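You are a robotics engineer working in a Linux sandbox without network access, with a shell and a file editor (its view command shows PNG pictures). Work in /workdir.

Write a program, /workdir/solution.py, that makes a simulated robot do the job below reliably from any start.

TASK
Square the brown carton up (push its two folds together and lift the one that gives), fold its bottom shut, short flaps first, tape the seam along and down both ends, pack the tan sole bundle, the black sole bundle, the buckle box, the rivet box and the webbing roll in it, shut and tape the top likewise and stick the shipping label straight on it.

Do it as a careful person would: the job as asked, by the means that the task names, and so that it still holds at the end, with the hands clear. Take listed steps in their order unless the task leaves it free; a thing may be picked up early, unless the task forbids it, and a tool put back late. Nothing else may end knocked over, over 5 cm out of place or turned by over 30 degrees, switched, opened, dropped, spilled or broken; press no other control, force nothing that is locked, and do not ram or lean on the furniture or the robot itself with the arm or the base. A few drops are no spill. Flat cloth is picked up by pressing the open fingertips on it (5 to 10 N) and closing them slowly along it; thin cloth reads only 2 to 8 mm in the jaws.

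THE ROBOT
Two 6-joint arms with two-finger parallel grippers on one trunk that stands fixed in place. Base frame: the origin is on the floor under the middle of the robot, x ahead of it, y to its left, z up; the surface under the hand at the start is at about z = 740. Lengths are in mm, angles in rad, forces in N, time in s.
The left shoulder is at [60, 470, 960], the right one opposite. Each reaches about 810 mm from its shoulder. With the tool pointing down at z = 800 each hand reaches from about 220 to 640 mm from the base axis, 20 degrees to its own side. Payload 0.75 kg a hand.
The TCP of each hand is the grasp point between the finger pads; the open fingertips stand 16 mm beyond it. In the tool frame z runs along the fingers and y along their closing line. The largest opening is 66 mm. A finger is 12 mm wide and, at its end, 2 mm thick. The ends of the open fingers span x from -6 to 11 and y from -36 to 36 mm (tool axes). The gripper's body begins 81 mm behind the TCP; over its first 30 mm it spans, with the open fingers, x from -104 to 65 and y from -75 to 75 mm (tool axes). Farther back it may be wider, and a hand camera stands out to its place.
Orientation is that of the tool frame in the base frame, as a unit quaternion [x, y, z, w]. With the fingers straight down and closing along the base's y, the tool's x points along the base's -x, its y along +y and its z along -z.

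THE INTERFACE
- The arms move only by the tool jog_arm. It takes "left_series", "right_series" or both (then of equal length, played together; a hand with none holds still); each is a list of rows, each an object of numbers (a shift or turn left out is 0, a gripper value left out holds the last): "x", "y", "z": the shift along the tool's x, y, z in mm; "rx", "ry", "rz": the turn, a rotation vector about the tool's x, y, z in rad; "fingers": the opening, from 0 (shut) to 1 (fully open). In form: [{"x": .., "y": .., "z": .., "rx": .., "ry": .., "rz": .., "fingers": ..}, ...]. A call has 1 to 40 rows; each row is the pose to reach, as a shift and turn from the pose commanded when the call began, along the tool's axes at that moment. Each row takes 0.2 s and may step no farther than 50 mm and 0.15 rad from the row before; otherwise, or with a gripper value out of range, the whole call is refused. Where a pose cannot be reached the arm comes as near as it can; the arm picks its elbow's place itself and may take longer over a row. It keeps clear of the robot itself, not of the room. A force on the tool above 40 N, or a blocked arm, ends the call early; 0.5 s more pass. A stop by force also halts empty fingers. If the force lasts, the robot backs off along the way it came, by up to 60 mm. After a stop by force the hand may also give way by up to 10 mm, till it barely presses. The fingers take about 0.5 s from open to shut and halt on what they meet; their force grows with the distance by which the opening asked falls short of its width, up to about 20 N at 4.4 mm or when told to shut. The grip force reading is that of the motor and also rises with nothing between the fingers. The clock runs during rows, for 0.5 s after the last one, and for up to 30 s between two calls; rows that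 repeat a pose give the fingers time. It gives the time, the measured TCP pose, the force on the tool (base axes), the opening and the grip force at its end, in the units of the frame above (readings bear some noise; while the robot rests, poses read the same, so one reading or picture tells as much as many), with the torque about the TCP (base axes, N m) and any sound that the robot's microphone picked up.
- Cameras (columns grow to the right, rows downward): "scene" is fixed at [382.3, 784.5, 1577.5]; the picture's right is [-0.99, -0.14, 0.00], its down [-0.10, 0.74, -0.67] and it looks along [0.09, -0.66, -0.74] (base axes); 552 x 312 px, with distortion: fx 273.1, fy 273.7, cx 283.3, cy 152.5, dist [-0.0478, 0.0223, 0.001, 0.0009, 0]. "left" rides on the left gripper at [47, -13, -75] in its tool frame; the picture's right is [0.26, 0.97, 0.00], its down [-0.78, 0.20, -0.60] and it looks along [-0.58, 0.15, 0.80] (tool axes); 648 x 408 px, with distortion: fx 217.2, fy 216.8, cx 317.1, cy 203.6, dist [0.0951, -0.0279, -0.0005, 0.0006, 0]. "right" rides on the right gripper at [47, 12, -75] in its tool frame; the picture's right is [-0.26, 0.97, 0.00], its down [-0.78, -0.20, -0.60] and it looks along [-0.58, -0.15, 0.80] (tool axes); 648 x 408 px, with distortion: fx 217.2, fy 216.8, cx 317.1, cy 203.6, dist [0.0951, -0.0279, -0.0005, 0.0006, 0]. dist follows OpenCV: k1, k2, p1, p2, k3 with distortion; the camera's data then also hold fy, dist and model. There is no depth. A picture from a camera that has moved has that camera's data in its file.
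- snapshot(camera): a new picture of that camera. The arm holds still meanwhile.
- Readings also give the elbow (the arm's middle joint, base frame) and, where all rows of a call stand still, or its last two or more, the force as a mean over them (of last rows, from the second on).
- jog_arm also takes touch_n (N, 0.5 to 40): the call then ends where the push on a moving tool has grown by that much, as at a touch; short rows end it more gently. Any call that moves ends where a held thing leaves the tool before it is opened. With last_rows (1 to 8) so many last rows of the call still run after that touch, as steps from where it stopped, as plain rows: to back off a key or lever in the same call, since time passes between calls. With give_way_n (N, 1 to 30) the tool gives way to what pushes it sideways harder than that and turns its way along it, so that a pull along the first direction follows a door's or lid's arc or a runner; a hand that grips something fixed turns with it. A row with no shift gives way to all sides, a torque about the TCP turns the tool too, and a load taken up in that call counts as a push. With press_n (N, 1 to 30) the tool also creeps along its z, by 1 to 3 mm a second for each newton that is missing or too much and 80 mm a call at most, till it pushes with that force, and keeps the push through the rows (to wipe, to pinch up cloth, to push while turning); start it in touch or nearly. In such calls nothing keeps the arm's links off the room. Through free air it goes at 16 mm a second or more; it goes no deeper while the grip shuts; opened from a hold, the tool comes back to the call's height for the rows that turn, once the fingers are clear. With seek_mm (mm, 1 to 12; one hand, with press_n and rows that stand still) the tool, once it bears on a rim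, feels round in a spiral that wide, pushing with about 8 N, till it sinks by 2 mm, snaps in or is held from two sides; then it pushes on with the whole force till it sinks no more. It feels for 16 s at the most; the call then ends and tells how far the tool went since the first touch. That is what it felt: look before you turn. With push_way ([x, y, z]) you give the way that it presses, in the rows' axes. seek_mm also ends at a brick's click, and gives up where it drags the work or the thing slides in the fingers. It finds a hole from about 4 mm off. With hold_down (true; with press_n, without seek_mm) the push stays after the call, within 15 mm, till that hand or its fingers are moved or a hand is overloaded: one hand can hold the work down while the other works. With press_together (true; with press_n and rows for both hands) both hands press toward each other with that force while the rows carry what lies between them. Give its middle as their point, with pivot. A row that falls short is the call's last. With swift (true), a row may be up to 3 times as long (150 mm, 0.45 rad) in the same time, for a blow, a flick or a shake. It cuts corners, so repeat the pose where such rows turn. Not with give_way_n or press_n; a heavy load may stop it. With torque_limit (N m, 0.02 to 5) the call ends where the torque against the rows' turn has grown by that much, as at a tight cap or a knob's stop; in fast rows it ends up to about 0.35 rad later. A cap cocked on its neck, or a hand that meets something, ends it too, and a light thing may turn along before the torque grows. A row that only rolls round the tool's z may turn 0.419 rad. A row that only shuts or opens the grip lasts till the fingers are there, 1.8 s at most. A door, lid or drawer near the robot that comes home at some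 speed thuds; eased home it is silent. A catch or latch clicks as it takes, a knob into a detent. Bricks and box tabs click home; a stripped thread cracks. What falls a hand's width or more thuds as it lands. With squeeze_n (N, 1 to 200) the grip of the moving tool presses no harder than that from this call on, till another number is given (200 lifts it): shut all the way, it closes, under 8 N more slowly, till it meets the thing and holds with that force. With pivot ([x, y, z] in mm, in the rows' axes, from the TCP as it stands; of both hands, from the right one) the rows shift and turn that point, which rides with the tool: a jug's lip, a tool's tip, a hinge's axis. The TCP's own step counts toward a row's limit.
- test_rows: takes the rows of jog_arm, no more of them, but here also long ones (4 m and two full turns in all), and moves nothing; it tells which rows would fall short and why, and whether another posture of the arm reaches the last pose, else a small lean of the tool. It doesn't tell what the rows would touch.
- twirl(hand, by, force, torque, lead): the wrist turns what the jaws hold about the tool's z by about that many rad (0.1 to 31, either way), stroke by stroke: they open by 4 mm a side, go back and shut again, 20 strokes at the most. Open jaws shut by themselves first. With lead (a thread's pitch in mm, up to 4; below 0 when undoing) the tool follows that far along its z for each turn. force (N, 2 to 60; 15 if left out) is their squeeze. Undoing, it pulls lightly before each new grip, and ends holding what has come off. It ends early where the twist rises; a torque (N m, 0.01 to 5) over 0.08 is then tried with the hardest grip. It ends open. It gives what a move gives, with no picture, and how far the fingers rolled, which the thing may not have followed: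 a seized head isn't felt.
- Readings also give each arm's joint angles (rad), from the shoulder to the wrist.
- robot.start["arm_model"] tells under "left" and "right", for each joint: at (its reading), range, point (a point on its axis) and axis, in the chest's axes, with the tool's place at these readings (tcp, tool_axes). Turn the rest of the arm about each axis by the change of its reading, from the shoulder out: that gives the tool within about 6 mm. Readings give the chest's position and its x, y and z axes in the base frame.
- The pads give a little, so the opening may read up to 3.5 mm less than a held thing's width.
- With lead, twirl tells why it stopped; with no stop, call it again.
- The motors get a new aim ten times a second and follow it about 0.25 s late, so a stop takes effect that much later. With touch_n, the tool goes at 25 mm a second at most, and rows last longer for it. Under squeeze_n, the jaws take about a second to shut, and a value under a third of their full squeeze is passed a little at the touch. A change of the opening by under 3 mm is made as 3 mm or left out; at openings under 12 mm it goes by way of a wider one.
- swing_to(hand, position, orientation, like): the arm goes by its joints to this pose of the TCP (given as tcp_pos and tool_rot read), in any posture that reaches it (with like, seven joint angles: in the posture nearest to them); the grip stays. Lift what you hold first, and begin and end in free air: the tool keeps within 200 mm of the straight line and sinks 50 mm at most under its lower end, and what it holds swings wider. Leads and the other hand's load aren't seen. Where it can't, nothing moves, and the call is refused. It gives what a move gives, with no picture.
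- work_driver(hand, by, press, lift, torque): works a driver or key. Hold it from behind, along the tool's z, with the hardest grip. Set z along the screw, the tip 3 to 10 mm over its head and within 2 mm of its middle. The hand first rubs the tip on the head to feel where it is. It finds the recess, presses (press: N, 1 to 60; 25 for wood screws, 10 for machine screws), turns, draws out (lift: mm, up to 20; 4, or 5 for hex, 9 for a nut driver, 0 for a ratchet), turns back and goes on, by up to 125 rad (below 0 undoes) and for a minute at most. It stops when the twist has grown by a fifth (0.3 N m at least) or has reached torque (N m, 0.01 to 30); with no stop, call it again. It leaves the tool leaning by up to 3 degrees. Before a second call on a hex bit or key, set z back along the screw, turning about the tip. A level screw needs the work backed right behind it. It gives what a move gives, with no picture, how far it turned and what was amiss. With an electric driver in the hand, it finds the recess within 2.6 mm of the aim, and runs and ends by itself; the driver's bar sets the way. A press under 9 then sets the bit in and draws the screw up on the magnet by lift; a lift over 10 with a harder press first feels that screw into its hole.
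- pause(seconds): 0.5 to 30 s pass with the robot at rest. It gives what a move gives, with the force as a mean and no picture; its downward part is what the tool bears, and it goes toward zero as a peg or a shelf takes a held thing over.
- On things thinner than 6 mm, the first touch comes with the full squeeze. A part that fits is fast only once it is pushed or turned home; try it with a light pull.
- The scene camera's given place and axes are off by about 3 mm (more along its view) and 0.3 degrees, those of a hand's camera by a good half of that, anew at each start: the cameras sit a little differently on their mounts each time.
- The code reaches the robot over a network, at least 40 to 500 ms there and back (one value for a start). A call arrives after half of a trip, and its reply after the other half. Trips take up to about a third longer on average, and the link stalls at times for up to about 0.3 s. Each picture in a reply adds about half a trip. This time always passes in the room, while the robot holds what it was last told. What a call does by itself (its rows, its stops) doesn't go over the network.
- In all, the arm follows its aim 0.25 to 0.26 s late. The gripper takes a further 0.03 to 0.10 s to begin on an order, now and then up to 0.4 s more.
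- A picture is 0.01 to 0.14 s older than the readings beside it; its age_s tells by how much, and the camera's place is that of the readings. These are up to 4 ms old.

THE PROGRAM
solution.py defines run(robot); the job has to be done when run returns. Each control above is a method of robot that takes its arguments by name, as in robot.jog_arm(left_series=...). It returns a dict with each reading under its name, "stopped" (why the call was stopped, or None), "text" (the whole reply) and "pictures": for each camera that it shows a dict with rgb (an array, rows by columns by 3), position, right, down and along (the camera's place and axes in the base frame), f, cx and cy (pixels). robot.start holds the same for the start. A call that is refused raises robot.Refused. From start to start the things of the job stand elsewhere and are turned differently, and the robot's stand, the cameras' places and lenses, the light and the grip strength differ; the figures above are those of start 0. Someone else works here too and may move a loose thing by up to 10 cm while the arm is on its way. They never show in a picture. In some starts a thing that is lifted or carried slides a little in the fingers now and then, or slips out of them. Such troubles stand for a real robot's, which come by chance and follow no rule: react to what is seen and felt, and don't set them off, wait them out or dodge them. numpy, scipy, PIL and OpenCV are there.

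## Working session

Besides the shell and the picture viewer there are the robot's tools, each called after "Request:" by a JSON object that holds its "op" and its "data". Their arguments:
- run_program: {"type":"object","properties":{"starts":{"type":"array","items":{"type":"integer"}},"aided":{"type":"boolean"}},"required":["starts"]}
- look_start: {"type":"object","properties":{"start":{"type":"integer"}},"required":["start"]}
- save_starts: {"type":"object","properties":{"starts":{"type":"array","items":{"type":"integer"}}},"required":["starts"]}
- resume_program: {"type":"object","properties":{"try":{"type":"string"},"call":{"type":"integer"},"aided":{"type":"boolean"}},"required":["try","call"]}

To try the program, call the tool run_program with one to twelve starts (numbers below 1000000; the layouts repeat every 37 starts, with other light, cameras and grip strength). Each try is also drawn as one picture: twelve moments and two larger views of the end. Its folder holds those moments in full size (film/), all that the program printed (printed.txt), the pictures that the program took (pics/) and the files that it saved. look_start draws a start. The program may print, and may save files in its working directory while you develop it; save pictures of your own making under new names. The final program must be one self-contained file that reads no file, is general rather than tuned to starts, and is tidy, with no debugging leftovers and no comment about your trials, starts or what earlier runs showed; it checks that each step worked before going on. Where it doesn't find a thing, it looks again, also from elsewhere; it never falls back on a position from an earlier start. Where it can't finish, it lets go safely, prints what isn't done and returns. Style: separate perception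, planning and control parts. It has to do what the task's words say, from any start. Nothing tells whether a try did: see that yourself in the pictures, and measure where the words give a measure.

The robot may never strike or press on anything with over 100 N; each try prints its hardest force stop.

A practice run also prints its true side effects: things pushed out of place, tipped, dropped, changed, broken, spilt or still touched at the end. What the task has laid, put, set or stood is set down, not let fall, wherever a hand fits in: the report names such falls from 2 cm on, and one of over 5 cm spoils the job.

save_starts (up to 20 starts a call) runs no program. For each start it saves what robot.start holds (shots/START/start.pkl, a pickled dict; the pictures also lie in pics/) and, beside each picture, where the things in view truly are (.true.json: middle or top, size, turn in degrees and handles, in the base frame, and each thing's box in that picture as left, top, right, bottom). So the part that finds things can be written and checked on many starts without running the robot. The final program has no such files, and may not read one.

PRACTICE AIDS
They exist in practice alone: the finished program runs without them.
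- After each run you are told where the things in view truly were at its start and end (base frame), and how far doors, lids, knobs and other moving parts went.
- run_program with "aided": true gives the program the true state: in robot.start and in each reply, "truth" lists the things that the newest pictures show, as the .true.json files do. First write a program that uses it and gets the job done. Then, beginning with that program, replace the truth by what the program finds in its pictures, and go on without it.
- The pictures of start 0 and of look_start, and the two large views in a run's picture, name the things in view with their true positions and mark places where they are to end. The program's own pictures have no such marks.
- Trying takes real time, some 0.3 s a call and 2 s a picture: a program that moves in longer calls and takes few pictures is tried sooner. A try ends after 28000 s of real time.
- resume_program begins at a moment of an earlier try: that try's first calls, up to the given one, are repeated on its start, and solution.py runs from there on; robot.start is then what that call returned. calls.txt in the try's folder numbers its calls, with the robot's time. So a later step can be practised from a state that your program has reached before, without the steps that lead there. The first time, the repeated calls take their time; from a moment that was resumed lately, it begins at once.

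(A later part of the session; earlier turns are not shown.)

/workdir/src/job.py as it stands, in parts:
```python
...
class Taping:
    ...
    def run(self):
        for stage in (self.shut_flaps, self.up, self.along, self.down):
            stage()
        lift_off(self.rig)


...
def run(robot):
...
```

View /workdir/v/e1.png

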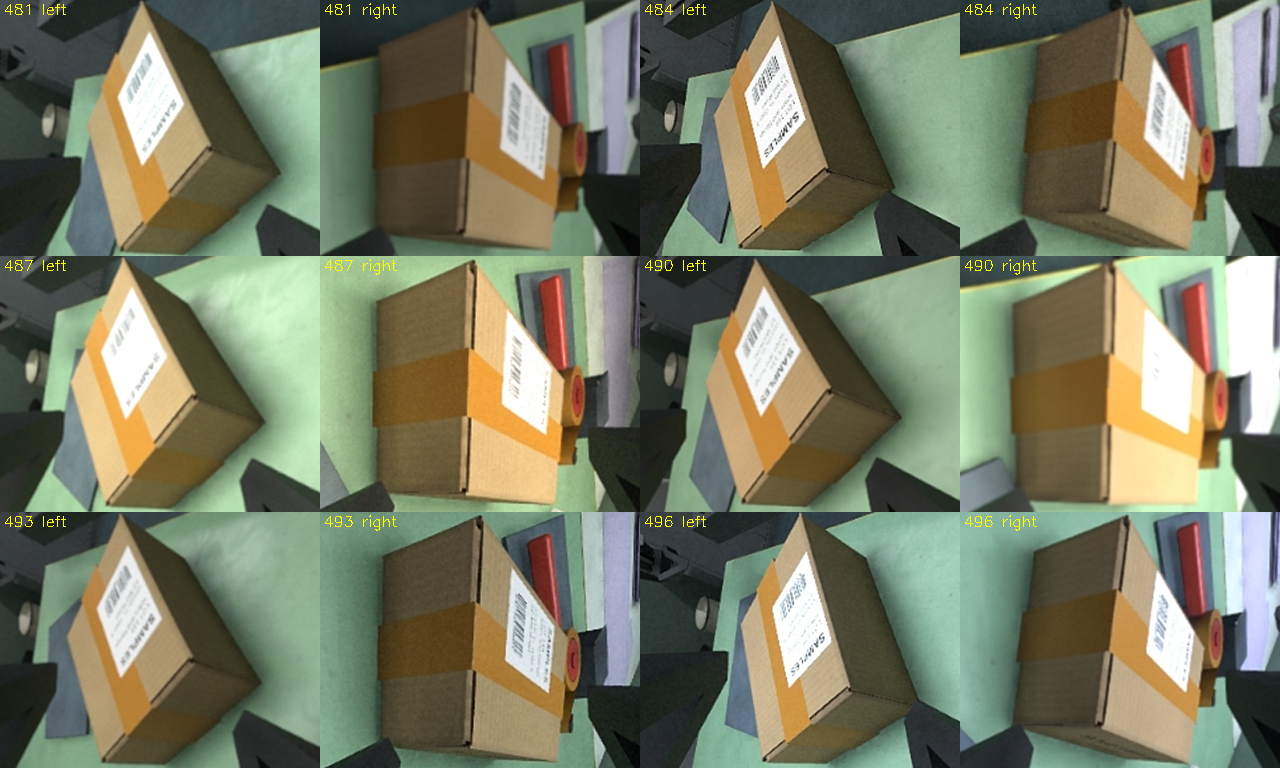

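View /workdir/v/e2.png

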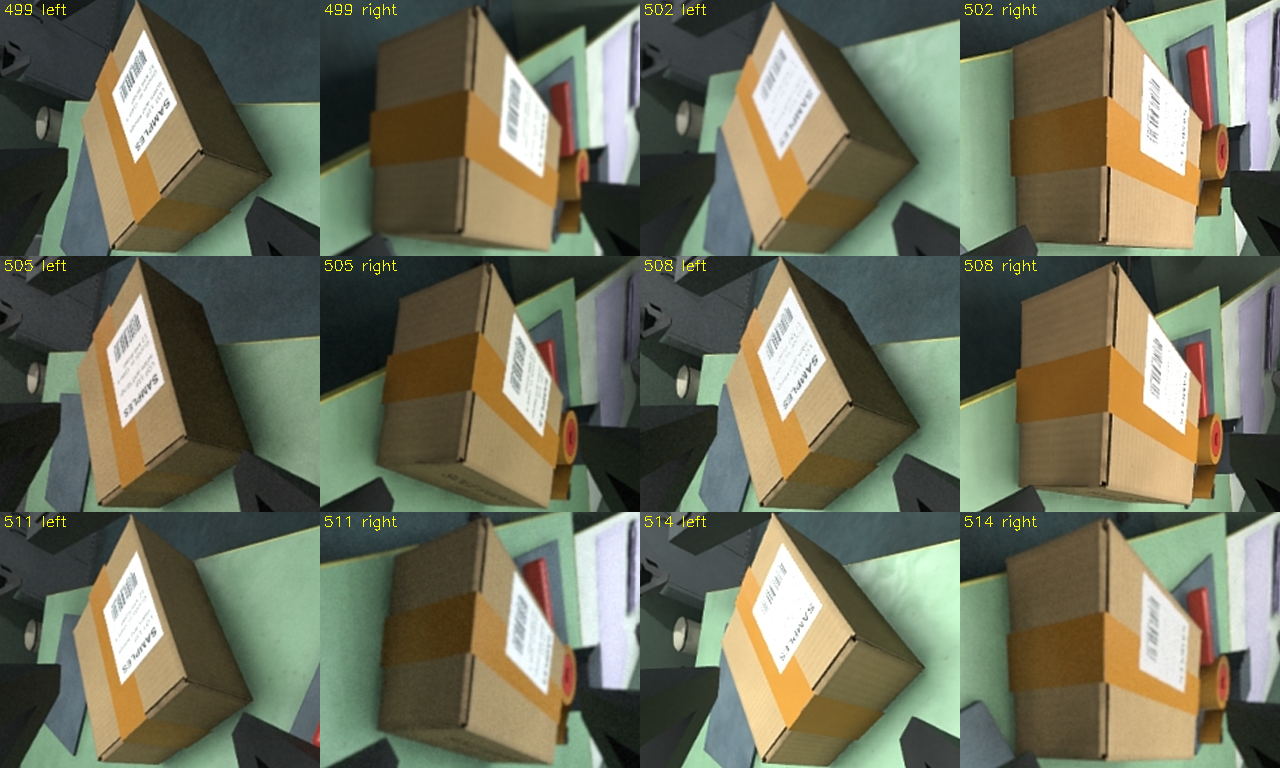

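```bash
cd /workdir && python3 midviews.py v/m1.png $(ls runs | grep ^102_) && ls -la v/m1.png
```

```text
-rw-r--r-- 1 agent agent 2823338 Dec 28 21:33 v/m1.png
```

View /workdir/v/m1.png

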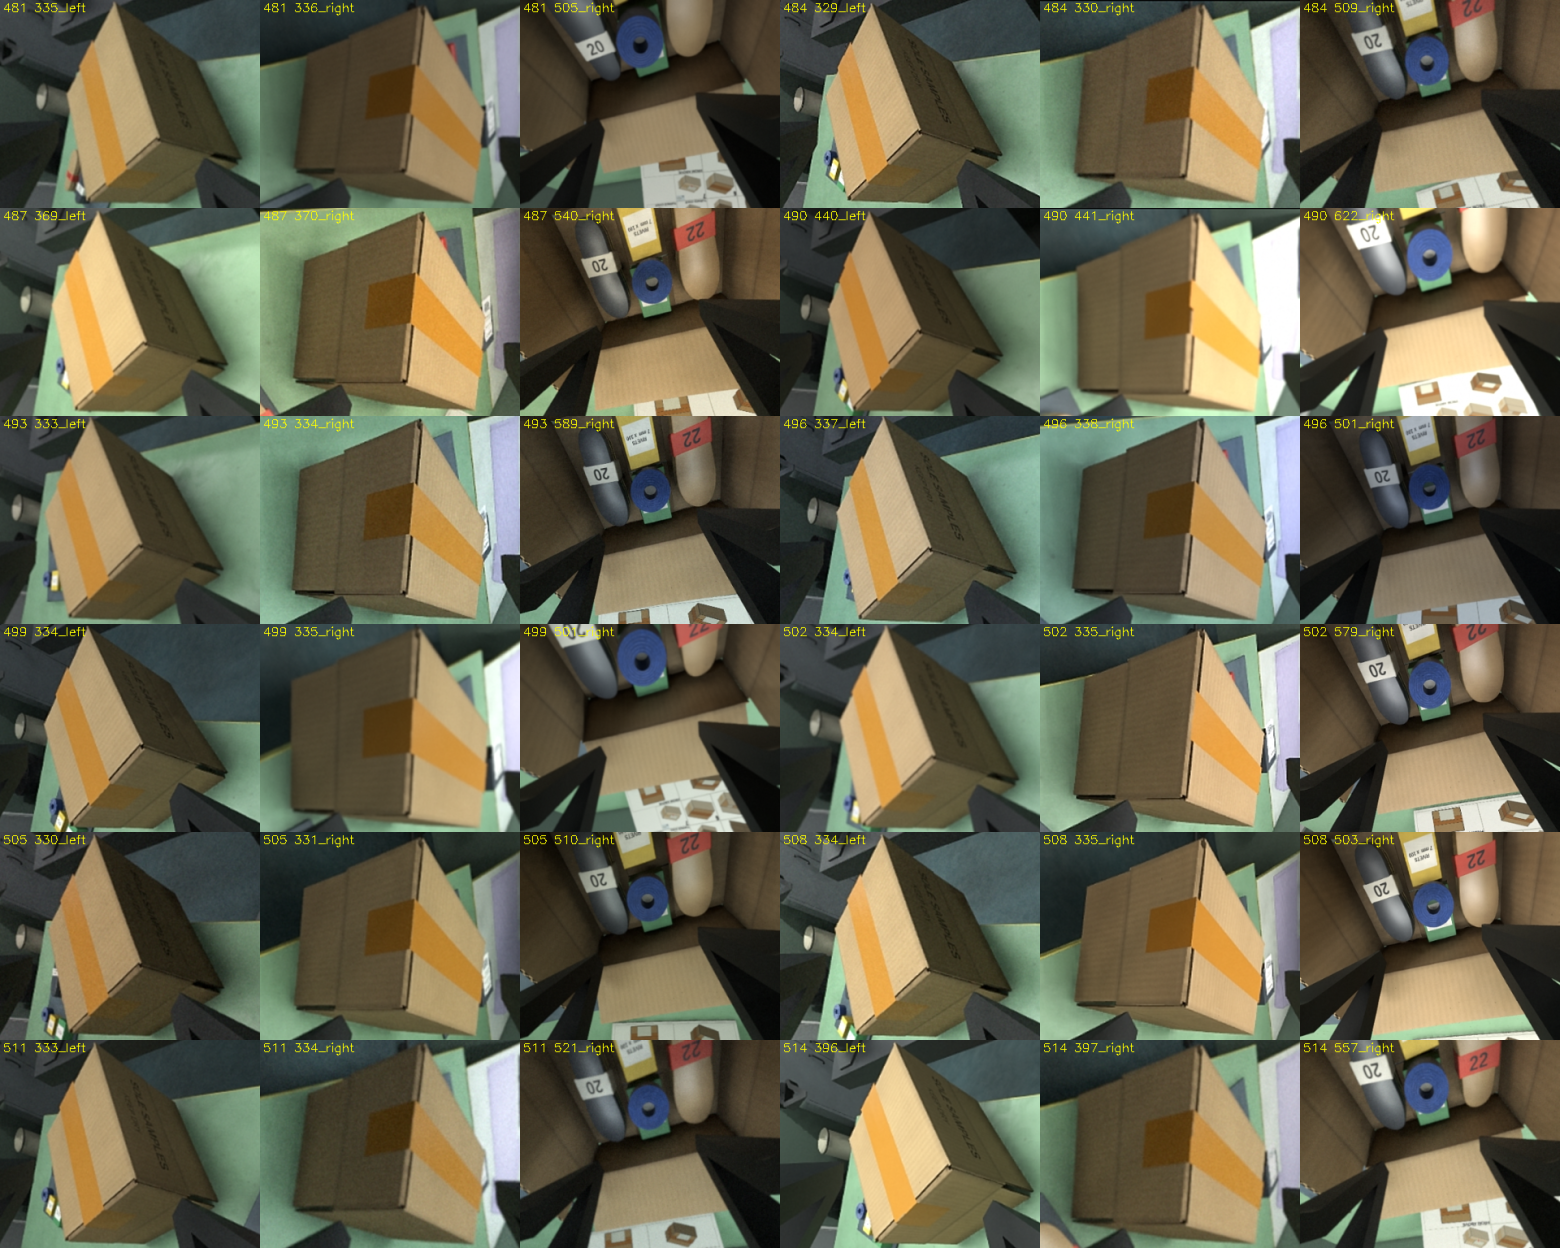

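```bash
cd /workdir && cat > t64.py <<'E'
import glob,os,cv2,numpy as np
def fs(run,lo,hi,cams):
    o=[]
    for f in glob.glob(f'runs/{run}/pics/*.png'):
        n,c=os.path.basename(f)[:-4].split('_')
        if lo<=int(n)<=hi and c in cams: o.append((int(n),c,f))
    return sorted(o)
print([(n,c) for n,c,_ in fs('102_start502',325,440,('left','right'))])
print([(n,c) for n,c,_ in fs('102_start481',470,520,('left','right'))])
print([(n,c) for n,c,_ in fs('102_start499',470,520,('left','right'))])
E
python3 t64.py; head -5 runs/102_start490/calls.txt; grep -n "left the tool" runs/102_start490/calls.txt runs/102_start493/calls.txt | cut -c1-260
```

```text
[(334, 'left'), (335, 'right'), (339, 'left'), (341, 'left'), (351, 'right'), (353, 'right'), (356, 'right'), (404, 'left'), (405, 'right'), (412, 'left'), (413, 'right'), (426, 'left'), (427, 'right'), (433, 'left'), (434, 'right')]
[(471, 'right'), (479, 'right'), (484, 'right'), (486, 'right'), (497, 'right'), (505, 'right'), (508, 'left'), (509, 'right'), (516, 'left'), (517, 'right')]
[(470, 'right'), (478, 'right'), (482, 'right'), (484, 'right'), (493, 'right'), (501, 'right'), (504, 'left'), (505, 'right'), (511, 'left'), (512, 'right')]
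1 2.6 s jog_arm
2 2.6 s snapshot
3 2.8 s snapshot
4 2.9 s snapshot
5 5.7 s jog_arm
```

```bash
cd /workdir && cat > t64.py <<'E'
import glob,os,cv2,numpy as np
def get(run,n,c):
    f=[f for f in glob.glob(f'runs/{run}/pics/*_{c}.png') if int(os.path.basename(f).split('_')[0])==n][0]
    im=cv2.resize(cv2.imread(f),(486,306),interpolation=cv2.INTER_AREA); cv2.putText(im,f'{run[-3:]} {n} {c}',(3,14),0,.5,(0,255,255),1); return im
L=[('102_start502',404,'left'),('102_start502',405,'right'),('102_start481',471,'right'),('102_start481',509,'right'),('102_start499',470,'right'),('102_start499',505,'right')]
ims=[get(*x) for x in L]
cv2.imwrite('v/a.png',np.vstack([np.hstack(ims[i:i+3]) for i in (0,3)]))
E
python3 t64.py; for r in 490 493; do ls runs/102_start$r/pics | grep png | sed 's/.png//' | sort -n | awk -F_ '$1>40{printf "%s%s ",$1+0,substr($2,1,1)}'; echo; echo; done
```

```text
46l 47r 48s 71l 72r 73s 80l 81r 82s 119l 120r 121s 129l 130s 144l 145r 146s 150l 151s 172l 173r 174s 177r 178s 197l 198r 199s 203r 204s 218l 219s 243l 244r 245s 251l 252r 253s 262l 263r 264s 267l 269l 288l 289r 290s 292l 295l 297l 306r 308r 313r 314s 367l 368r 369s 372l 374l 383r 385r 390r 391s 440l 441r 442s 448l 449r 450s 462l 463r 464s 468r 469s 481l 482r 483s 490l 491r 492s 501l 502r 503s 507r 509r 519r 520s 527r 532r 534r 544r 545s 552r 556r 558r 566r 567s 574r 578r 580r 590r 591s 598r 603r 605r 614r 615s 622r 625l 626r 627s 633l 634r 635s 647l 648r 649s 651l 652s 669l 670r 671s 674r 675s 693l 694r 695s 699l 700s 714r 715s 738l 739r 740s 745l 746r 747s 756l 757r 758s 761l 763l 771r 773r 778r 779s 827l 828r 829s 831l 842r 843s 851l 852r 853s 869l 870r 871s 

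44l 45r 47s 70l 71r 72s 79l 80r 81s 118l 119r 120s 126r 127s 141l 142r 143s 146l 147s 168l 169r 170s 173r 174s 195l 196r 197s 202l 203s 218r 219s 243l 244r 245s 251l 252r 253s 262l 263r 264s 267l 269l 279r 284r 285s 333l 334r 335s 340l 341r 342s 354l 355r 356s 362r 363s 375l 376r 377s 381l 382r 383s 392l 393r 394s 398r 400r 411r 412s 419r 424r 426r 435r 436s 443r 448r 450r 466l 467r 468s 470r 472r 474r 476r 479r 481r 492r 493s 500r 505r 507r 524l 525r 526s 528r 530r 532r 534r 537r 539r 549r 550s 557r 562r 564r 566r 569r 571r 581r 582s 589r 592l 593r 594s 600l 601r 602s 614l 615r 616s 620l 621s 637l 638r 639s 643r 644s 661l 662r 663s 668l 669s 683r 684s 707l 708r 709s 715l 716r 717s 726l 727r 728s 731l 733l 741r 746r 747s 794l 795r 796s 799l 801l 810r 813r 814s 861l 862r 863s 866l 868l 876r 879r 880s 926l 927r 928s 930l 943r 944s 952l 953r 954s 970l 971r 972s 
```

View /workdir/v/a.png

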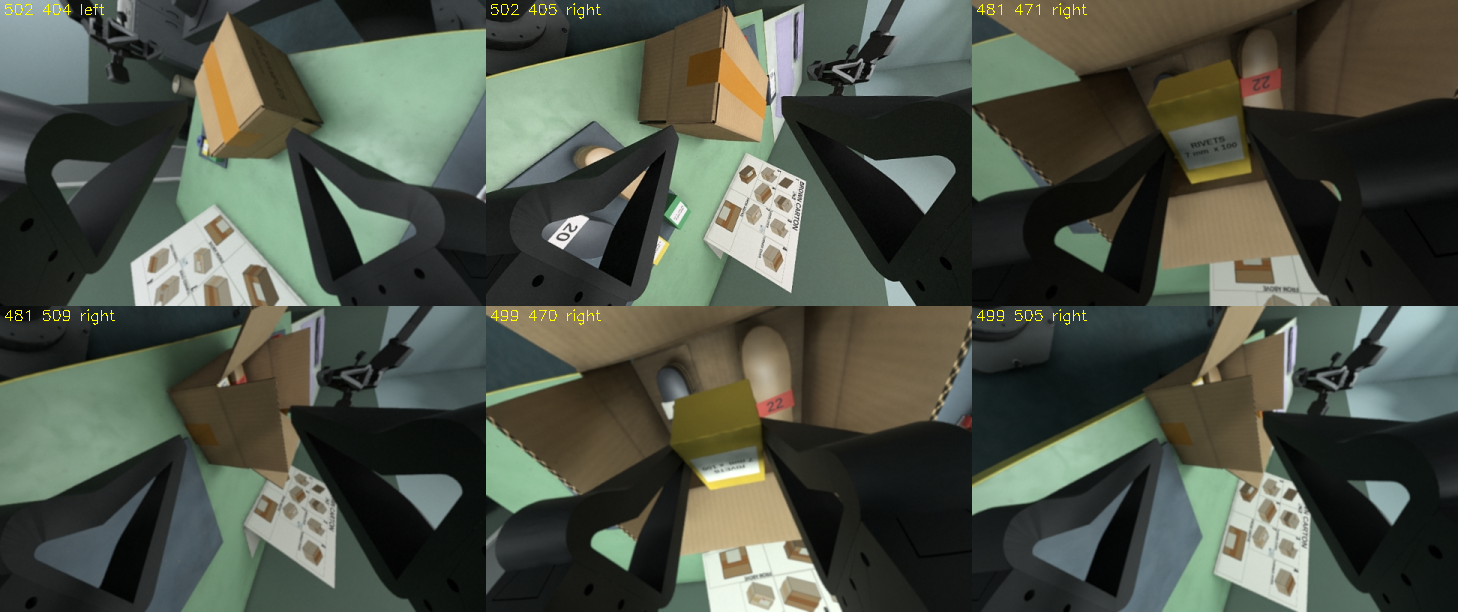

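```bash
cd /workdir && cat > t64.py <<'E'
import glob,os,cv2,numpy as np
def get(run,n,c):
    f=[f for f in glob.glob(f'runs/{run}/pics/*_{c}.png') if int(os.path.basename(f).split('_')[0])==n][0]
    im=cv2.resize(cv2.imread(f),(389,245),interpolation=cv2.INTER_AREA); cv2.putText(im,f'{run[-3:]} {n} {c}',(3,14),0,.5,(0,255,255),1); return im
A,B='102_start490','102_start493'
L=[('102_start481',479,'right'),('102_start499',478,'right'),(A,269,'left'),(A,292,'left'),
(A,367,'left'),(A,368,'right'),(B,450,'right'),(B,470,'right'),
(B,507,'right'),(B,528,'right'),(B,564,'right'),(B,566,'right'),
(B,794,'left'),(B,795,'right'),(B,861,'left'),(B,862,'right')]
ims=[get(*x) for x in L]
cv2.imwrite('v/a.png',np.vstack([np.hstack(ims[i:i+4]) for i in range(0,16,4)]))
E
python3 t64.py
```

```text
(no output)
```

View /workdir/v/a.png

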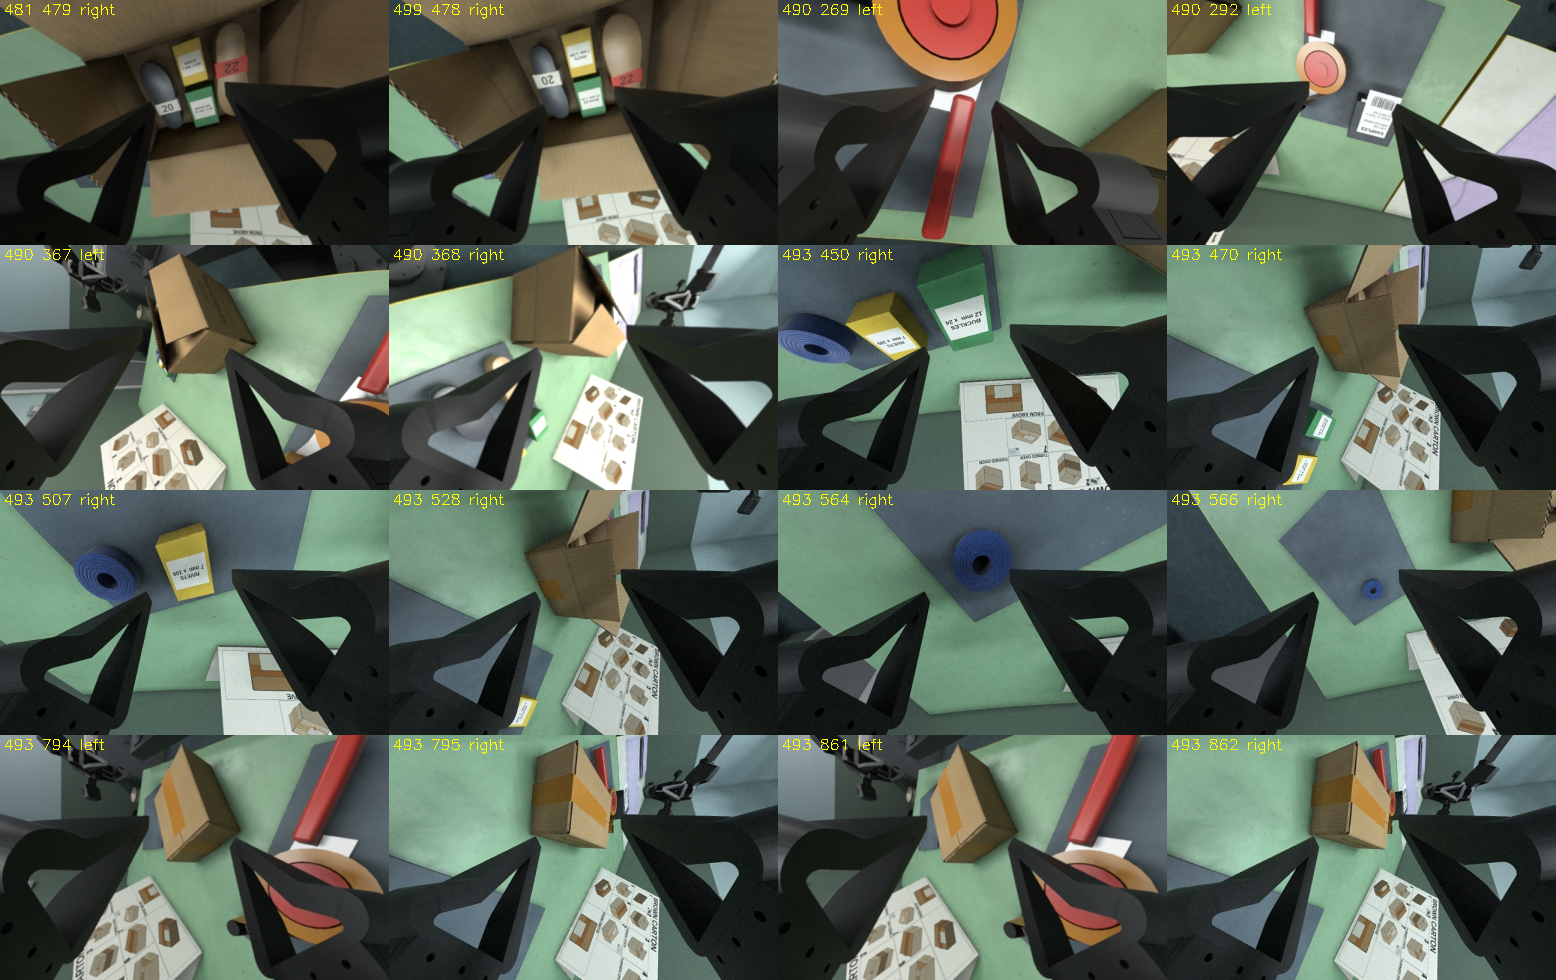

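```bash
cd /workdir
sed -n 95,165p src/dev.py | cut -c1-220
```

```text
def tell(c):
    if c is None: return '-'
    return (f"{'T' if isinstance(c, Tube) else 'L' if c.legs else 'U'} {c.x:.0f},{c.y:.0f} h{c.yaw:.1f} sh{c.shear:.0f} " + ('' if isinstance(c, Tube) else ' '.join(f'{k[0]}{c.flaps[k]:.0f}' for k in WALLS))
            + (f' tilt{c.tilt:.0f} up{c.up:.0f}' if hasattr(c, 'tilt') and (c.tilt > 1.5 or abs(c.up) > 2) else ''))
def tthing(n, T=None):
    t = (spy.truth if T is None else T).get({'gun': 'red tape gun', 'label': 'shipping label'}.get(n, n))
    if t is None: return None
    if n == 'gun': return level(*t['centre'][:2], t['yaw'], 778) @ shift(141, -50, 0)
    return level(*t['centre'][:2], t['yaw'] + 90, t['centre'][2] - (GOODS[n][2] / 2 if n in GOODS else 0))
def off(n, A):
    B = tthing(n)
    if A is None or B is None: return 'none' if A is None else f'{A[:3, 3].round()} {heading(A):.0f}'
    at = (-141, 50, 0) if n == 'gun' else (0, 0, 0)
    return np.r_[place(A, at) - place(B, at), 0 if 'roll' in n else wrap(heading(A) - heading(B), 180)].round().astype(int).tolist()
def pg():
    """believed and true roller place in the rim frame"""
    L, b = g.arms['left'], g.bench.carton
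    U = L.pose @ L.held; t = spy.now.get('red tape gun'); B = inv(b.rim) @ U
    s = f'   roller {B[:3,3].round()} lean {np.degrees(np.arctan2(-B[0,0],-B[2,0])):.0f} lag{(inv(b.rim)[:3,:3]@(U[:3,3]-(L.goal@L.held)[:3,3])).round()} F{(inv(b.rim)[:3,:3]@L.force).round()} w{L.width:.1f}'
    c = tbox()
    if t and c:
        c0, h = (place(inv(c.rim), p) for p in (t['centre'], t['handles'][0])); d = h - c0; l = np.degrees(np.arctan2(d[0], d[2]) - np.arctan2(18, 93))
        s += f" TRUE {(c0-gun_at(0,0,l)[:3,:3]@(-141,50,0)).round()} lean {l:.0f} {tell(c)}"
    log(s)
def wrapped(name, before=None, after=None, owner=None):
    f = getattr(owner, name) if owner else globals()[name]
    def w(*a, **k):
        if before: before(*a, **k)
        r = f(*a, **k)
        if after:
            r2 = after(r, *a, **k); r = r if r2 is None else r2
        return r
    setattr(owner, name, w) if owner else globals().__setitem__(name, w)
def instrument():
    for n in ('shift_flat open_tube stand_carton bend fold_short_flap fold_long_flaps flip pick_up put_back put_in peel_label lay_label wipe_label recover look_for').split():
        def before(rig, *a, n=n, **k):
            spy.tag = n; mark(f'{spy.n}'); log('>', n, *[x if isinstance(x, (str, tuple)) else tell(x) for x in a if isinstance(x, (str, tuple, Carton))])
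        wrapped(n, before, lambda r, *a, **k: None if MOCK else log('  done', tell(tbox())))
    wrapped('plan_flip', None, lambda r, b, c, goal: log('   flip to', tell(goal), r[1], f'{r[2]:.2f}'))
    wrapped('choose_hand', None, lambda r, o, poses, obst, w, what: log('   grip', r[0], r[1][1][:3, 2].round(2), r[1][1][:3, 3].round(), r[1][1][:3, 0].round(1), f'ease {ease(r[0], poses(r[1]), obst, w):.2f}'))
    wrapped('choose', None, lambda r, *a, **k: log('   lean', r) if k.get('what') == 'bend the tube' else None)
    wrapped('plan_long_flaps', None, lambda r, *a: log('   longs', r[0], [(round(np.degrees(np.arcsin(abs(G[0][1, 2])))), *G[1:3]) for G in r[1].values()], r[2]))
    for n in ('choose_both',):
        wrapped(n, None, lambda r, *a, **k: log('   chose', str(r if isinstance(r, dict) else r[0])[:110]) if 'array' not in str(r if isinstance(r, dict) else r[0]) else None)
    if MOCK: return
    def found(r, views, expected):
        t = tbox(); log(f'  SEEN {tell(r[0])} ({r[1]:.2f}) TRUE {tell(t)}')
        if t and AID:
            c = r[0]; e = [np.hypot(c.x - t.x, c.y - t.y) / 8, abs(wrap(c.yaw - t.yaw)) / 4, abs(c.shear - t.shear) / 8] + [abs(c.flaps[k] - t.flaps[k]) / 8 for k in LONG] + [(c.flaps[k] > 50) != (t.flaps[k] > 50) for k 
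            if max(e) >= 1 or r[1] <= 0.55 or type(c) != type(t) or c.legs != t.legs: say('AIDED carton'); return t, 1.0
    wrapped('find_carton', None, found)
    wrapped('shut_flaps', None, lambda r, t: log('   SHUT', tell(t.bench.carton), 'TRUE', tell(tbox())), Taping)
    def refined(r, views, n, T, *a):
        log('  refine', n, off(n, r), 'from', off(n, T))
    wrapped('refine', None, refined)
    wrapped('lies_in', None, lambda r, v, c, n: log('   in', n, r, (spy.truth[n]['centre'], spy.truth[n]['tilt']) if n in spy.truth else ''))
    wrapped('card_share', None, lambda r, view, c: log(f'   share {view.camera} {r:.2f}', tell(tbox()) if view.camera == 'scene' else ''))
    wrapped('tape_contrasts', None, lambda r, *a: log('   tape', ' '.join(f'{v:.1f}' for v in r)))
    wrapped('roll', None, lambda *a, **k: pg(), Taping)
    wrapped('grip', None, lambda r, rig, *a, **k: show(*[h for h in SIDE if h in k], tag='   grip'), Rig)
    wrapped('wait', None, lambda r, rig, *a: show(*SIDE, tag='   held ' + tell(tbox())), Rig)
    wrapped('lifting_way', None, lambda r, b, n, T, G, *a: log('   turn', round(heading(r[8] @ inv(G) @ ry(-56)) - heading(T))) if n == 'gun' else None)
    def ingun(r, views, T):
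        t = spy.now.get('red tape gun'); s = ''
        if t: c, h = place(inv(T), t['centre']), place(inv(T), t['handles'][0]); s = f'TRUE {c[0] + 141:.0f} {c[2] + (c[2] - h[2]) * 141 / 93:.0f}'
        log('   gun', None if r is None else (inv(T) @ r)[:3, 3].round(), s)
    wrapped('gun_in_hand', None, ingun)
    def calibrated(r, rig, *a):
        t = tbox(spy.truth); F = r['flat'] @ shift(y=80)
        log('  cal', *[f'{n[:5]}{off(n, T)}' for n, T in r.items() if n in BELONGS['left'] + BELONGS['right']], f'flat {F[:2,3]} {heading(F):.1f} TRUE {tell(t)} edge {r["edge"][0,3]:.0f}')
    wrapped('calibrate', None, calibrated, Rig)
```

```bash
cd /workdir && cat b.sh && cat exp.py && sed -n 174,210p src/dev.py | cut -c1-200; ./b.sh <<'E'
AID=False
E
grep -H "   tape " runs/101_start464/log.txt runs/101_start474/log.txt runs/098_start442/log.txt | cut -c1-150
```

```text
#!/bin/bash
# build dev solution: parts + dev + stdin
cd /workdir; cat > exp.py; cat src/kin.py $(ls src/percept.py src/plan.py 2>/dev/null) src/control.py $(ls src/job.py 2>/dev/null) src/dev.py exp.py > solution.py
AID=False
    try:
        if main: return main()
        for spy.step in range(spy.step, min(UNTIL, len(STEPS))):
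            what, step = STEPS[spy.step]; log('==', spy.step, what); mark(f's{spy.step}')
            def logged(rig):
                try: step(rig)
                except Trouble as e:
                    log('TROUBLE', e, [f.name for f in traceback.extract_tb(sys.exc_info()[2]) if f.name not in ('w', 'logged', 'expect')]); print(spy.n, end=' '); raise
            if not carry_out(g, logged, 1 if MOCK else 4): say('GAVE UP', what); break
        else: say('finished')
        if g.bench and UNTIL > 20: carry_out(g, clear_hands)
    except Trouble as e: say('TROUBLE', e)
    finally:
        log('end'); mark('end')
def why(side, poses, obstacles, width, tips=0):
    for k, T in enumerate(poses):
        f = inverse(side, T); st = np.linalg.norm(T[:3, 3] - HAND * T[:3, 2] - shoulder(side))
        boxes = obstacles[k] if isinstance(obstacles[0], list) else obstacles; P = hand_points(T, width, tips)
        gs = [gap(P, [b]) for b in boxes]; j = int(np.argmin(gs)); i = int(np.argmin([gap(p[None], [boxes[j]]) for p in P]))
        print(f'  {side[0]}{k} st{st:.0f}', np.degrees(f[0]).round() if f else None, f'gap {gs[j]:.0f} box{j}', boxes[j].mean(0).round(), 'hand pt', place(inv(T), P[i]).round())
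def explain():
    """print why the options of the last failed choice fail"""
    f = best_of; fails = []
    def w(side, options, poses_of, obstacles, width, tips=0.0):
        r = f(side, options, poses_of, obstacles, width, tips)
        if r[0] is None:
            o = max(options, key=lambda o: ease(side, poses_of(o), obstacles, width, tips, -9))
            fails.append((spy.n, ease(side, poses_of(o), obstacles, width, tips, -9), str(o)[:60].replace('\n', ''), side, poses_of(o), obstacles, width, tips))
        return r
    globals()['best_of'] = w
    def tell_why(*a):
        for side in SIDE:
            last = [x for x in fails if x[0] == fails[-1][0] and x[3] == side]
            if last: x = max(last, key=lambda x: x[1]); print(' option', x[2]); why(*x[3:])
    wrapped('recover', tell_why)
runs/101_start464/log.txt: 313  547s 11.0m    tape 0.9 0.9 0.6 0.7 0.7 0.7 0.7 0.7 0.7 0.7 0.7 0.7 0.7 0.3 0.3
runs/101_start464/log.txt: 313  547s 11.0m    tape 0.9 0.9 0.6 0.7 0.7 0.7 0.7 0.7 0.7 0.7 0.7 0.7 0.7 0.3 0.3
runs/101_start464/log.txt: 710 1210s 25.2m    tape 0.0 -0.0 0.5 0.6 0.7 0.7 0.7 0.7 0.7 0.7 0.7 0.7 0.7 0.3 0.3
runs/101_start464/log.txt: 710 1210s 25.2m    tape 0.0 -0.0 0.5 0.6 0.7 0.7 0.7 0.7 0.7 0.7 0.7 0.7 0.7 0.3 0.3
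runs/101_start464/log.txt: 776 1353s 28.8m    tape 0.6 0.7 0.5 0.6 0.7 0.7 0.7 0.7 0.7 0.7 0.7 0.7 0.7 0.3 0.3
runs/101_start464/log.txt: 776 1353s 28.8m    tape 0.6 0.7 0.5 0.6 0.7 0.7 0.7 0.7 0.7 0.7 0.7 0.7 0.7 0.3 0.3
runs/101_start474/log.txt: 381  754s 14.7m    tape 0.9 0.9 0.7 0.6 0.7 0.7 0.7 0.7 0.7 0.7 0.7 0.7 0.7 0.3 0.3
runs/101_start474/log.txt: 381  754s 14.7m    tape 0.9 0.9 0.7 0.6 0.7 0.7 0.7 0.7 0.7 0.7 0.7 0.7 0.7 0.3 0.3
runs/101_start474/log.txt: 901 1652s 33.8m    tape 0.8 0.8 0.5 0.6 0.7 0.7 0.7 0.7 0.7 0.7 0.7 0.7 0.7 0.2 0.2
runs/101_start474/log.txt: 901 1652s 33.8m    tape 0.8 0.8 0.5 0.6 0.7 0.7 0.7 0.7 0.7 0.7 0.7 0.7 0.7 0.2 0.2
runs/098_start442/log.txt: 302  556s 10.7m    tape 0.9 1.0 0.5 0.6 0.7 0.7 0.7 0.7 0.7 0.7 0.5 0.0 0.7 0.3 0.2
runs/098_start442/log.txt: 302  556s 10.7m    tape 0.9 1.0 0.5 0.6 0.7 0.7 0.7 0.7 0.7 0.7 0.5 0.0 0.7 0.3 0.2
runs/098_start442/log.txt: 369  698s 13.6m    tape 0.9 0.9 0.5 0.6 0.7 0.7 0.7 0.7 0.7 0.7 0.7 0.7 0.7 0.3 0.2
runs/098_start442/log.txt: 369  698s 13.6m    tape 0.9 0.9 0.5 0.6 0.7 0.7 0.7 0.7 0.7 0.7 0.7 0.7 0.7 0.3 0.2
runs/098_start442/log.txt: 762 1375s 29.0m    tape 0.8 0.8 0.5 0.6 0.6 0.7 0.7 0.7 0.7 0.7 0.7 0.7 0.7 0.3 0.2
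runs/098_start442/log.txt: 762 1375s 29.0m    tape 0.8 0.8 0.5 0.6 0.6 0.7 0.7 0.7 0.7 0.7 0.7 0.7 0.7 0.3 0.2
```

Request:
{"op": "run_program", "data": {"starts": [490,493,502], "aided": true}}

```text
start 490: the program ran to its end; ended at 1450 s after 799 calls; force stops 0; side effects: none; picture: runs/103_start490/film.png
truly, at the start (base frame, mm): tan sole bundle middle [438.0, -178.0, 768.0], turned -95.0 degrees; brown carton inside top [455.0, 167.0, 823.0], turned -100.0 degrees; black sole bundle middle [426.0, -267.0, 768.0], turned -95.0 degrees; buckle box middle [592.0, -191.0, 767.0], turned -102.0 degrees; rivet box middle [582.0, -268.0, 765.0], turned -102.0 degrees; webbing roll middle [556.0, -348.0, 761.0], turned -98.0 degrees; shipping label middle [525.0, 510.0, 824.0], turned -90.0 degrees; brown carton left bottom flap middle [418.0, 204.0, 748.0], turned to 0.0 degrees (shut 90.0, open 0.0); brown carton front bottom flap middle [409.0, 174.0, 742.0], turned to 0.0 degrees (shut 90.0, open 0.0); brown carton back bottom flap middle [383.0, 17.0, 751.0], turned to 0.0 degrees (shut 90.0, open 0.0); brown carton left wall middle [504.0, 189.0, 748.0], turned to 2.0 degrees (shut 90.0, open 0.0); red tape gun middle [454.0, 360.0, 778.0], turned 0.0 degrees; brown carton back wall middle [473.0, 2.0, 751.0], turned to 178.0 degrees (shut 90.0, open 0.0); brown carton left top flap middle [591.0, 174.0, 748.0], turned to 0.0 degrees (shut 90.0, open 0.0); brown carton front top flap middle [589.0, 144.0, 742.0], turned to 0.0 degrees (shut 90.0, open 0.0); tape and label board middle [460.0, 435.0, 744.0], turned -90.0 degrees
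truly, at the end (base frame, mm): brown carton middle [444.0, -36.0, 792.0], turned -126.0 degrees; shipping label middle [344.0, 32.0, 845.0], turned -37.0 degrees; red tape gun middle [455.0, 362.0, 778.0], turned 1.0 degrees; tape and label board middle [460.0, 435.0, 744.0], turned -90.0 degrees; sample board middle [492.0, -262.0, 744.0], turned -98.0 degrees; label feeder middle [551.0, 510.0, 786.0], turned -90.0 degrees; brown carton left top flap middle [420.0, 70.0, 839.0], turned to 89.8 degrees (shut 90.0, open 0.0); brown carton right top flap middle [336.0, -45.0, 839.0], turned to 89.8 degrees (shut 90.0, open 0.0); brown carton left wall middle [444.0, 103.0, 792.0], turned to 89.8 degrees (shut 90.0, open 0.0); brown carton right wall middle [312.0, -78.0, 792.0], turned to 89.8 degrees (shut 90.0, open 0.0); brown carton back top flap middle [345.0, 37.0, 843.0], turned to 90.1 degrees (shut 90.0, open 0.0); brown carton back wall middle [312.0, 61.0, 792.0], turned to 90.2 degrees (shut 90.0, open 0.0); brown carton front top flap middle [411.0, -12.0, 843.0], turned to 90.1 degrees (shut 90.0, open 0.0)
truly, parts that move: brown carton left bottom flap turns from 90 (shut) to 0 (open) degrees: 0 at the start, 0 to 134.8 on the way, 89.7 at the end; brown carton front bottom flap turns from 90 (shut) to 0 (open) degrees: 0 at the start, -0.4 to 90.3 on the way, 90 at the end; brown carton back bottom flap turns from 90 (shut) to 0 (open) degrees: 0 at the start, -5.8 to 90.3 on the way, 90 at the end; brown carton left wall turns from 90 (shut) to 0 (open) degrees: 2 at the start, 2 to 135 on the way, 89.8 at the end; brown carton back wall turns from 90 (shut) to 0 (open) degrees: 178 at the start, 45 to 178 on the way, 90.2 at the end; brown carton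 left top flap turns from 90 (shut) to 0 (open) degrees: 0 at the start, 0 to 133.8 on the way, 89.8 at the end; brown carton front top flap turns from 90 (shut) to 0 (open) degrees: 0 at the start, -72.6 to 90.2 on the way, 90.1 at the end; brown carton right bottom flap turns from 90 (shut) to 0 (open) degrees: -0 at the start, -0 to 127.9 on the way, 89.7 at the end
797 finished

start 493: the program ran to its end; ended at 1470 s after 845 calls; force stops 0; side effects: none; picture: runs/103_start493/film.png
truly, at the start (base frame, mm): tan sole bundle middle [370.0, -340.0, 768.0], turned -66.0 degrees; brown carton inside top [363.0, 58.0, 823.0], turned -92.0 degrees; black sole bundle middle [403.0, -425.0, 768.0], turned -66.0 degrees; buckle box middle [512.0, -278.0, 767.0], turned -73.0 degrees; rivet box middle [540.0, -351.0, 765.0], turned -73.0 degrees; webbing roll middle [556.0, -434.0, 761.0], turned -69.0 degrees; shipping label middle [493.0, 410.0, 824.0], turned -88.0 degrees; brown carton left bottom flap middle [321.0, 90.0, 748.0], turned to 0.0 degrees (shut 90.0, open 0.0); brown carton front bottom flap middle [316.0, 60.0, 742.0], turned to 0.0 degrees (shut 90.0, open 0.0); brown carton left wall middle [409.0, 87.0, 748.0], turned to 2.0 degrees (shut 90.0, open 0.0); brown carton back bottom flap middle [311.0, -100.0, 751.0], turned to 0.0 degrees (shut 90.0, open 0.0); brown carton left top flap middle [496.0, 84.0, 748.0], turned to 0.0 degrees (shut 90.0, open 0.0); brown carton back wall middle [402.0, -103.0, 751.0], turned to 178.0 degrees (shut 90.0, open 0.0); brown carton front top flap middle [499.0, 54.0, 742.0], turned to 0.0 degrees (shut 90.0, open 0.0); brown carton back top flap middle [493.0, -106.0,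 751.0], turned to 0.0 degrees (shut 90.0, open 0.0); red tape gun middle [426.0, 258.0, 778.0], turned 2.0 degrees
truly, at the end (base frame, mm): brown carton middle [452.0, -71.0, 792.0], turned -131.0 degrees; shipping label middle [359.0, 8.0, 845.0], turned -41.0 degrees; red tape gun middle [427.0, 257.0, 778.0], turned 1.0 degrees; tape and label board middle [430.0, 333.0, 744.0], turned -88.0 degrees; label feeder middle [519.0, 411.0, 786.0], turned -88.0 degrees; sample board middle [458.0, -389.0, 744.0], turned -69.0 degrees; brown carton right top flap middle [343.0, -71.0, 839.0], turned to 90.0 degrees (shut 90.0, open 0.0); brown carton right wall middle [316.0, -101.0, 792.0], turned to 89.5 degrees (shut 90.0, open 0.0); brown carton front top flap middle [421.0, -44.0, 843.0], turned to 90.3 degrees (shut 90.0, open 0.0); brown carton left top flap middle [437.0, 36.0, 839.0], turned to 90.0 degrees (shut 90.0, open 0.0); brown carton back top flap middle [359.0, 9.0, 843.0], turned to 90.2 degrees (shut 90.0, open 0.0); brown carton left wall middle [464.0, 66.0, 792.0], turned to 89.5 degrees (shut 90.0, open 0.0); brown carton back wall middle [328.0, 36.0, 792.0], turned to 90.5 degrees (shut 90.0, open 0.0)
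truly, parts that move: brown carton left bottom flap turns from 90 (shut) to 0 (open) degrees: 0 at the start, -0.9 to 134.6 on the way, 89.8 at the end; brown carton front bottom flap turns from 90 (shut) to 0 (open) degrees: 0 at the start, -0.6 to 90.3 on the way, 90 at the end; brown carton left wall turns from 90 (shut) to 0 (open) degrees: 2 at the start, 2 to 135 on the way, 89.5 at the end; brown carton back bottom flap turns from 90 (shut) to 0 (open) degrees: 0 at the start, -5.8 to 90.3 on the way, 90 at the end; brown carton left top flap turns from 90 (shut) to 0 (open) degrees: 0 at the start, 0 to 135.4 on the way, 90 at the end; brown carton back wall turns from 90 (shut) to 0 (open) degrees: 178 at the start, 45 to 178 on the way, 90.5 at the end; brown carton front top flap turns from 90 (shut) to 0 (open) degrees: 0 at the start, -75.7 to 90.3 on the way, 90.3 at the end; brown carton back top flap turns from 90 (shut) to 0 (open) degrees: 0 at the start, -76.8 to 90.3 on the way, 90.2 at the end
541 Trouble: a move was stopped: stopped in row 9 (right hand): the held thing left the tool; the commanded pose is now the measured one
843 finished

start 502: the program ran to its end; ended at 1334 s after 709 calls; force stops 0; side effects: none; picture: runs/103_start502/film.png
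truly, at the start (base frame, mm): tan sole bundle middle [424.0, -239.0, 768.0], turned -78.0 degrees; brown carton inside top [344.0, 131.0, 823.0], turned -94.0 degrees; black sole bundle middle [439.0, -328.0, 768.0], turned -78.0 degrees; buckle box middle [576.0, -206.0, 767.0], turned -85.0 degrees; rivet box middle [588.0, -283.0, 765.0], turned -85.0 degrees; webbing roll middle [587.0, -367.0, 761.0], turned -81.0 degrees; shipping label middle [526.0, 506.0, 824.0], turned -89.0 degrees; brown carton left bottom flap middle [304.0, 164.0, 748.0], turned to 0.0 degrees (shut 90.0, open 0.0); brown carton left wall middle [391.0, 158.0, 748.0], turned to 2.0 degrees (shut 90.0, open 0.0); brown carton front bottom flap middle [298.0, 134.0, 742.0], turned to 0.0 degrees (shut 90.0, open 0.0); brown carton left top flap middle [478.0, 151.0, 748.0], turned to 0.0 degrees (shut 90.0, open 0.0); brown carton back bottom flap middle [287.0, -26.0, 751.0], turned to 0.0 degrees (shut 90.0, open 0.0); brown carton front top flap middle [480.0, 121.0, 742.0], turned to 0.0 degrees (shut 90.0, open 0.0); brown carton back wall middle [378.0, -32.0, 751.0], turned to 178.0 degrees (shut 90.0, open 0.0); brown carton back top flap middle [469.0, -38.0, 751.0], turned to 0.0 degrees (shut 90.0, open 0.0); red tape gun middle [456.0, 355.0, 778.0], turned 1.0 degrees
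truly, at the end (base frame, mm): brown carton middle [446.0, -66.0, 792.0], turned -122.0 degrees; shipping label middle [344.0, -3.0, 845.0], turned -32.0 degrees; red tape gun middle [464.0, 361.0, 778.0], turned 3.0 degrees; tape and label board middle [462.0, 430.0, 744.0], turned -89.0 degrees; sample board middle [500.0, -303.0, 744.0], turned -81.0 degrees; brown carton right top flap middle [339.0, -83.0, 839.0], turned to 90.0 degrees (shut 90.0, open 0.0); brown carton right wall middle [317.0, -117.0, 792.0], turned to 89.9 degrees (shut 90.0, open 0.0); label feeder middle [552.0, 506.0, 786.0], turned -89.0 degrees; brown carton front top flap middle [412.0, -45.0, 843.0], turned to 90.3 degrees (shut 90.0, open 0.0); brown carton left top flap middle [415.0, 37.0, 839.0], turned to 90.0 degrees (shut 90.0, open 0.0); brown carton left wall middle [437.0, 72.0, 792.0], turned to 89.9 degrees (shut 90.0, open 0.0); brown carton back top flap middle [342.0, -1.0, 843.0], turned to 90.2 degrees (shut 90.0, open 0.0)
truly, parts that move: brown carton left bottom flap turns from 90 (shut) to 0 (open) degrees: 0 at the start, 0 to 136.8 on the way, 89.7 at the end; brown carton left wall turns from 90 (shut) to 0 (open) degrees: 2 at the start, 2 to 135 on the way, 89.9 at the end; brown carton front bottom flap turns from 90 (shut) to 0 (open) degrees: 0 at the start, -1.3 to 90.3 on the way, 90.1 at the end; brown carton left top flap turns from 90 (shut) to 0 (open) degrees: 0 at the start, 0 to 135 on the way, 90 at the end; brown carton back bottom flap turns from 90 (shut) to 0 (open) degrees: 0 at the start, -5.3 to 90.3 on the way, 90 at the end; brown carton front top flap turns from 90 (shut) to 0 (open) degrees: 0 at the start, -76.6 to 90.3 on the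 way, 90.3 at the end; brown carton back wall turns from 90 (shut) to 0 (open) degrees: 178 at the start, 45 to 178 on the way, 90.1 at the end; brown carton back top flap turns from 90 (shut) to 0 (open) degrees: 0 at the start, -80.4 to 90.3 on the way, 90.2 at the end
707 finished
```

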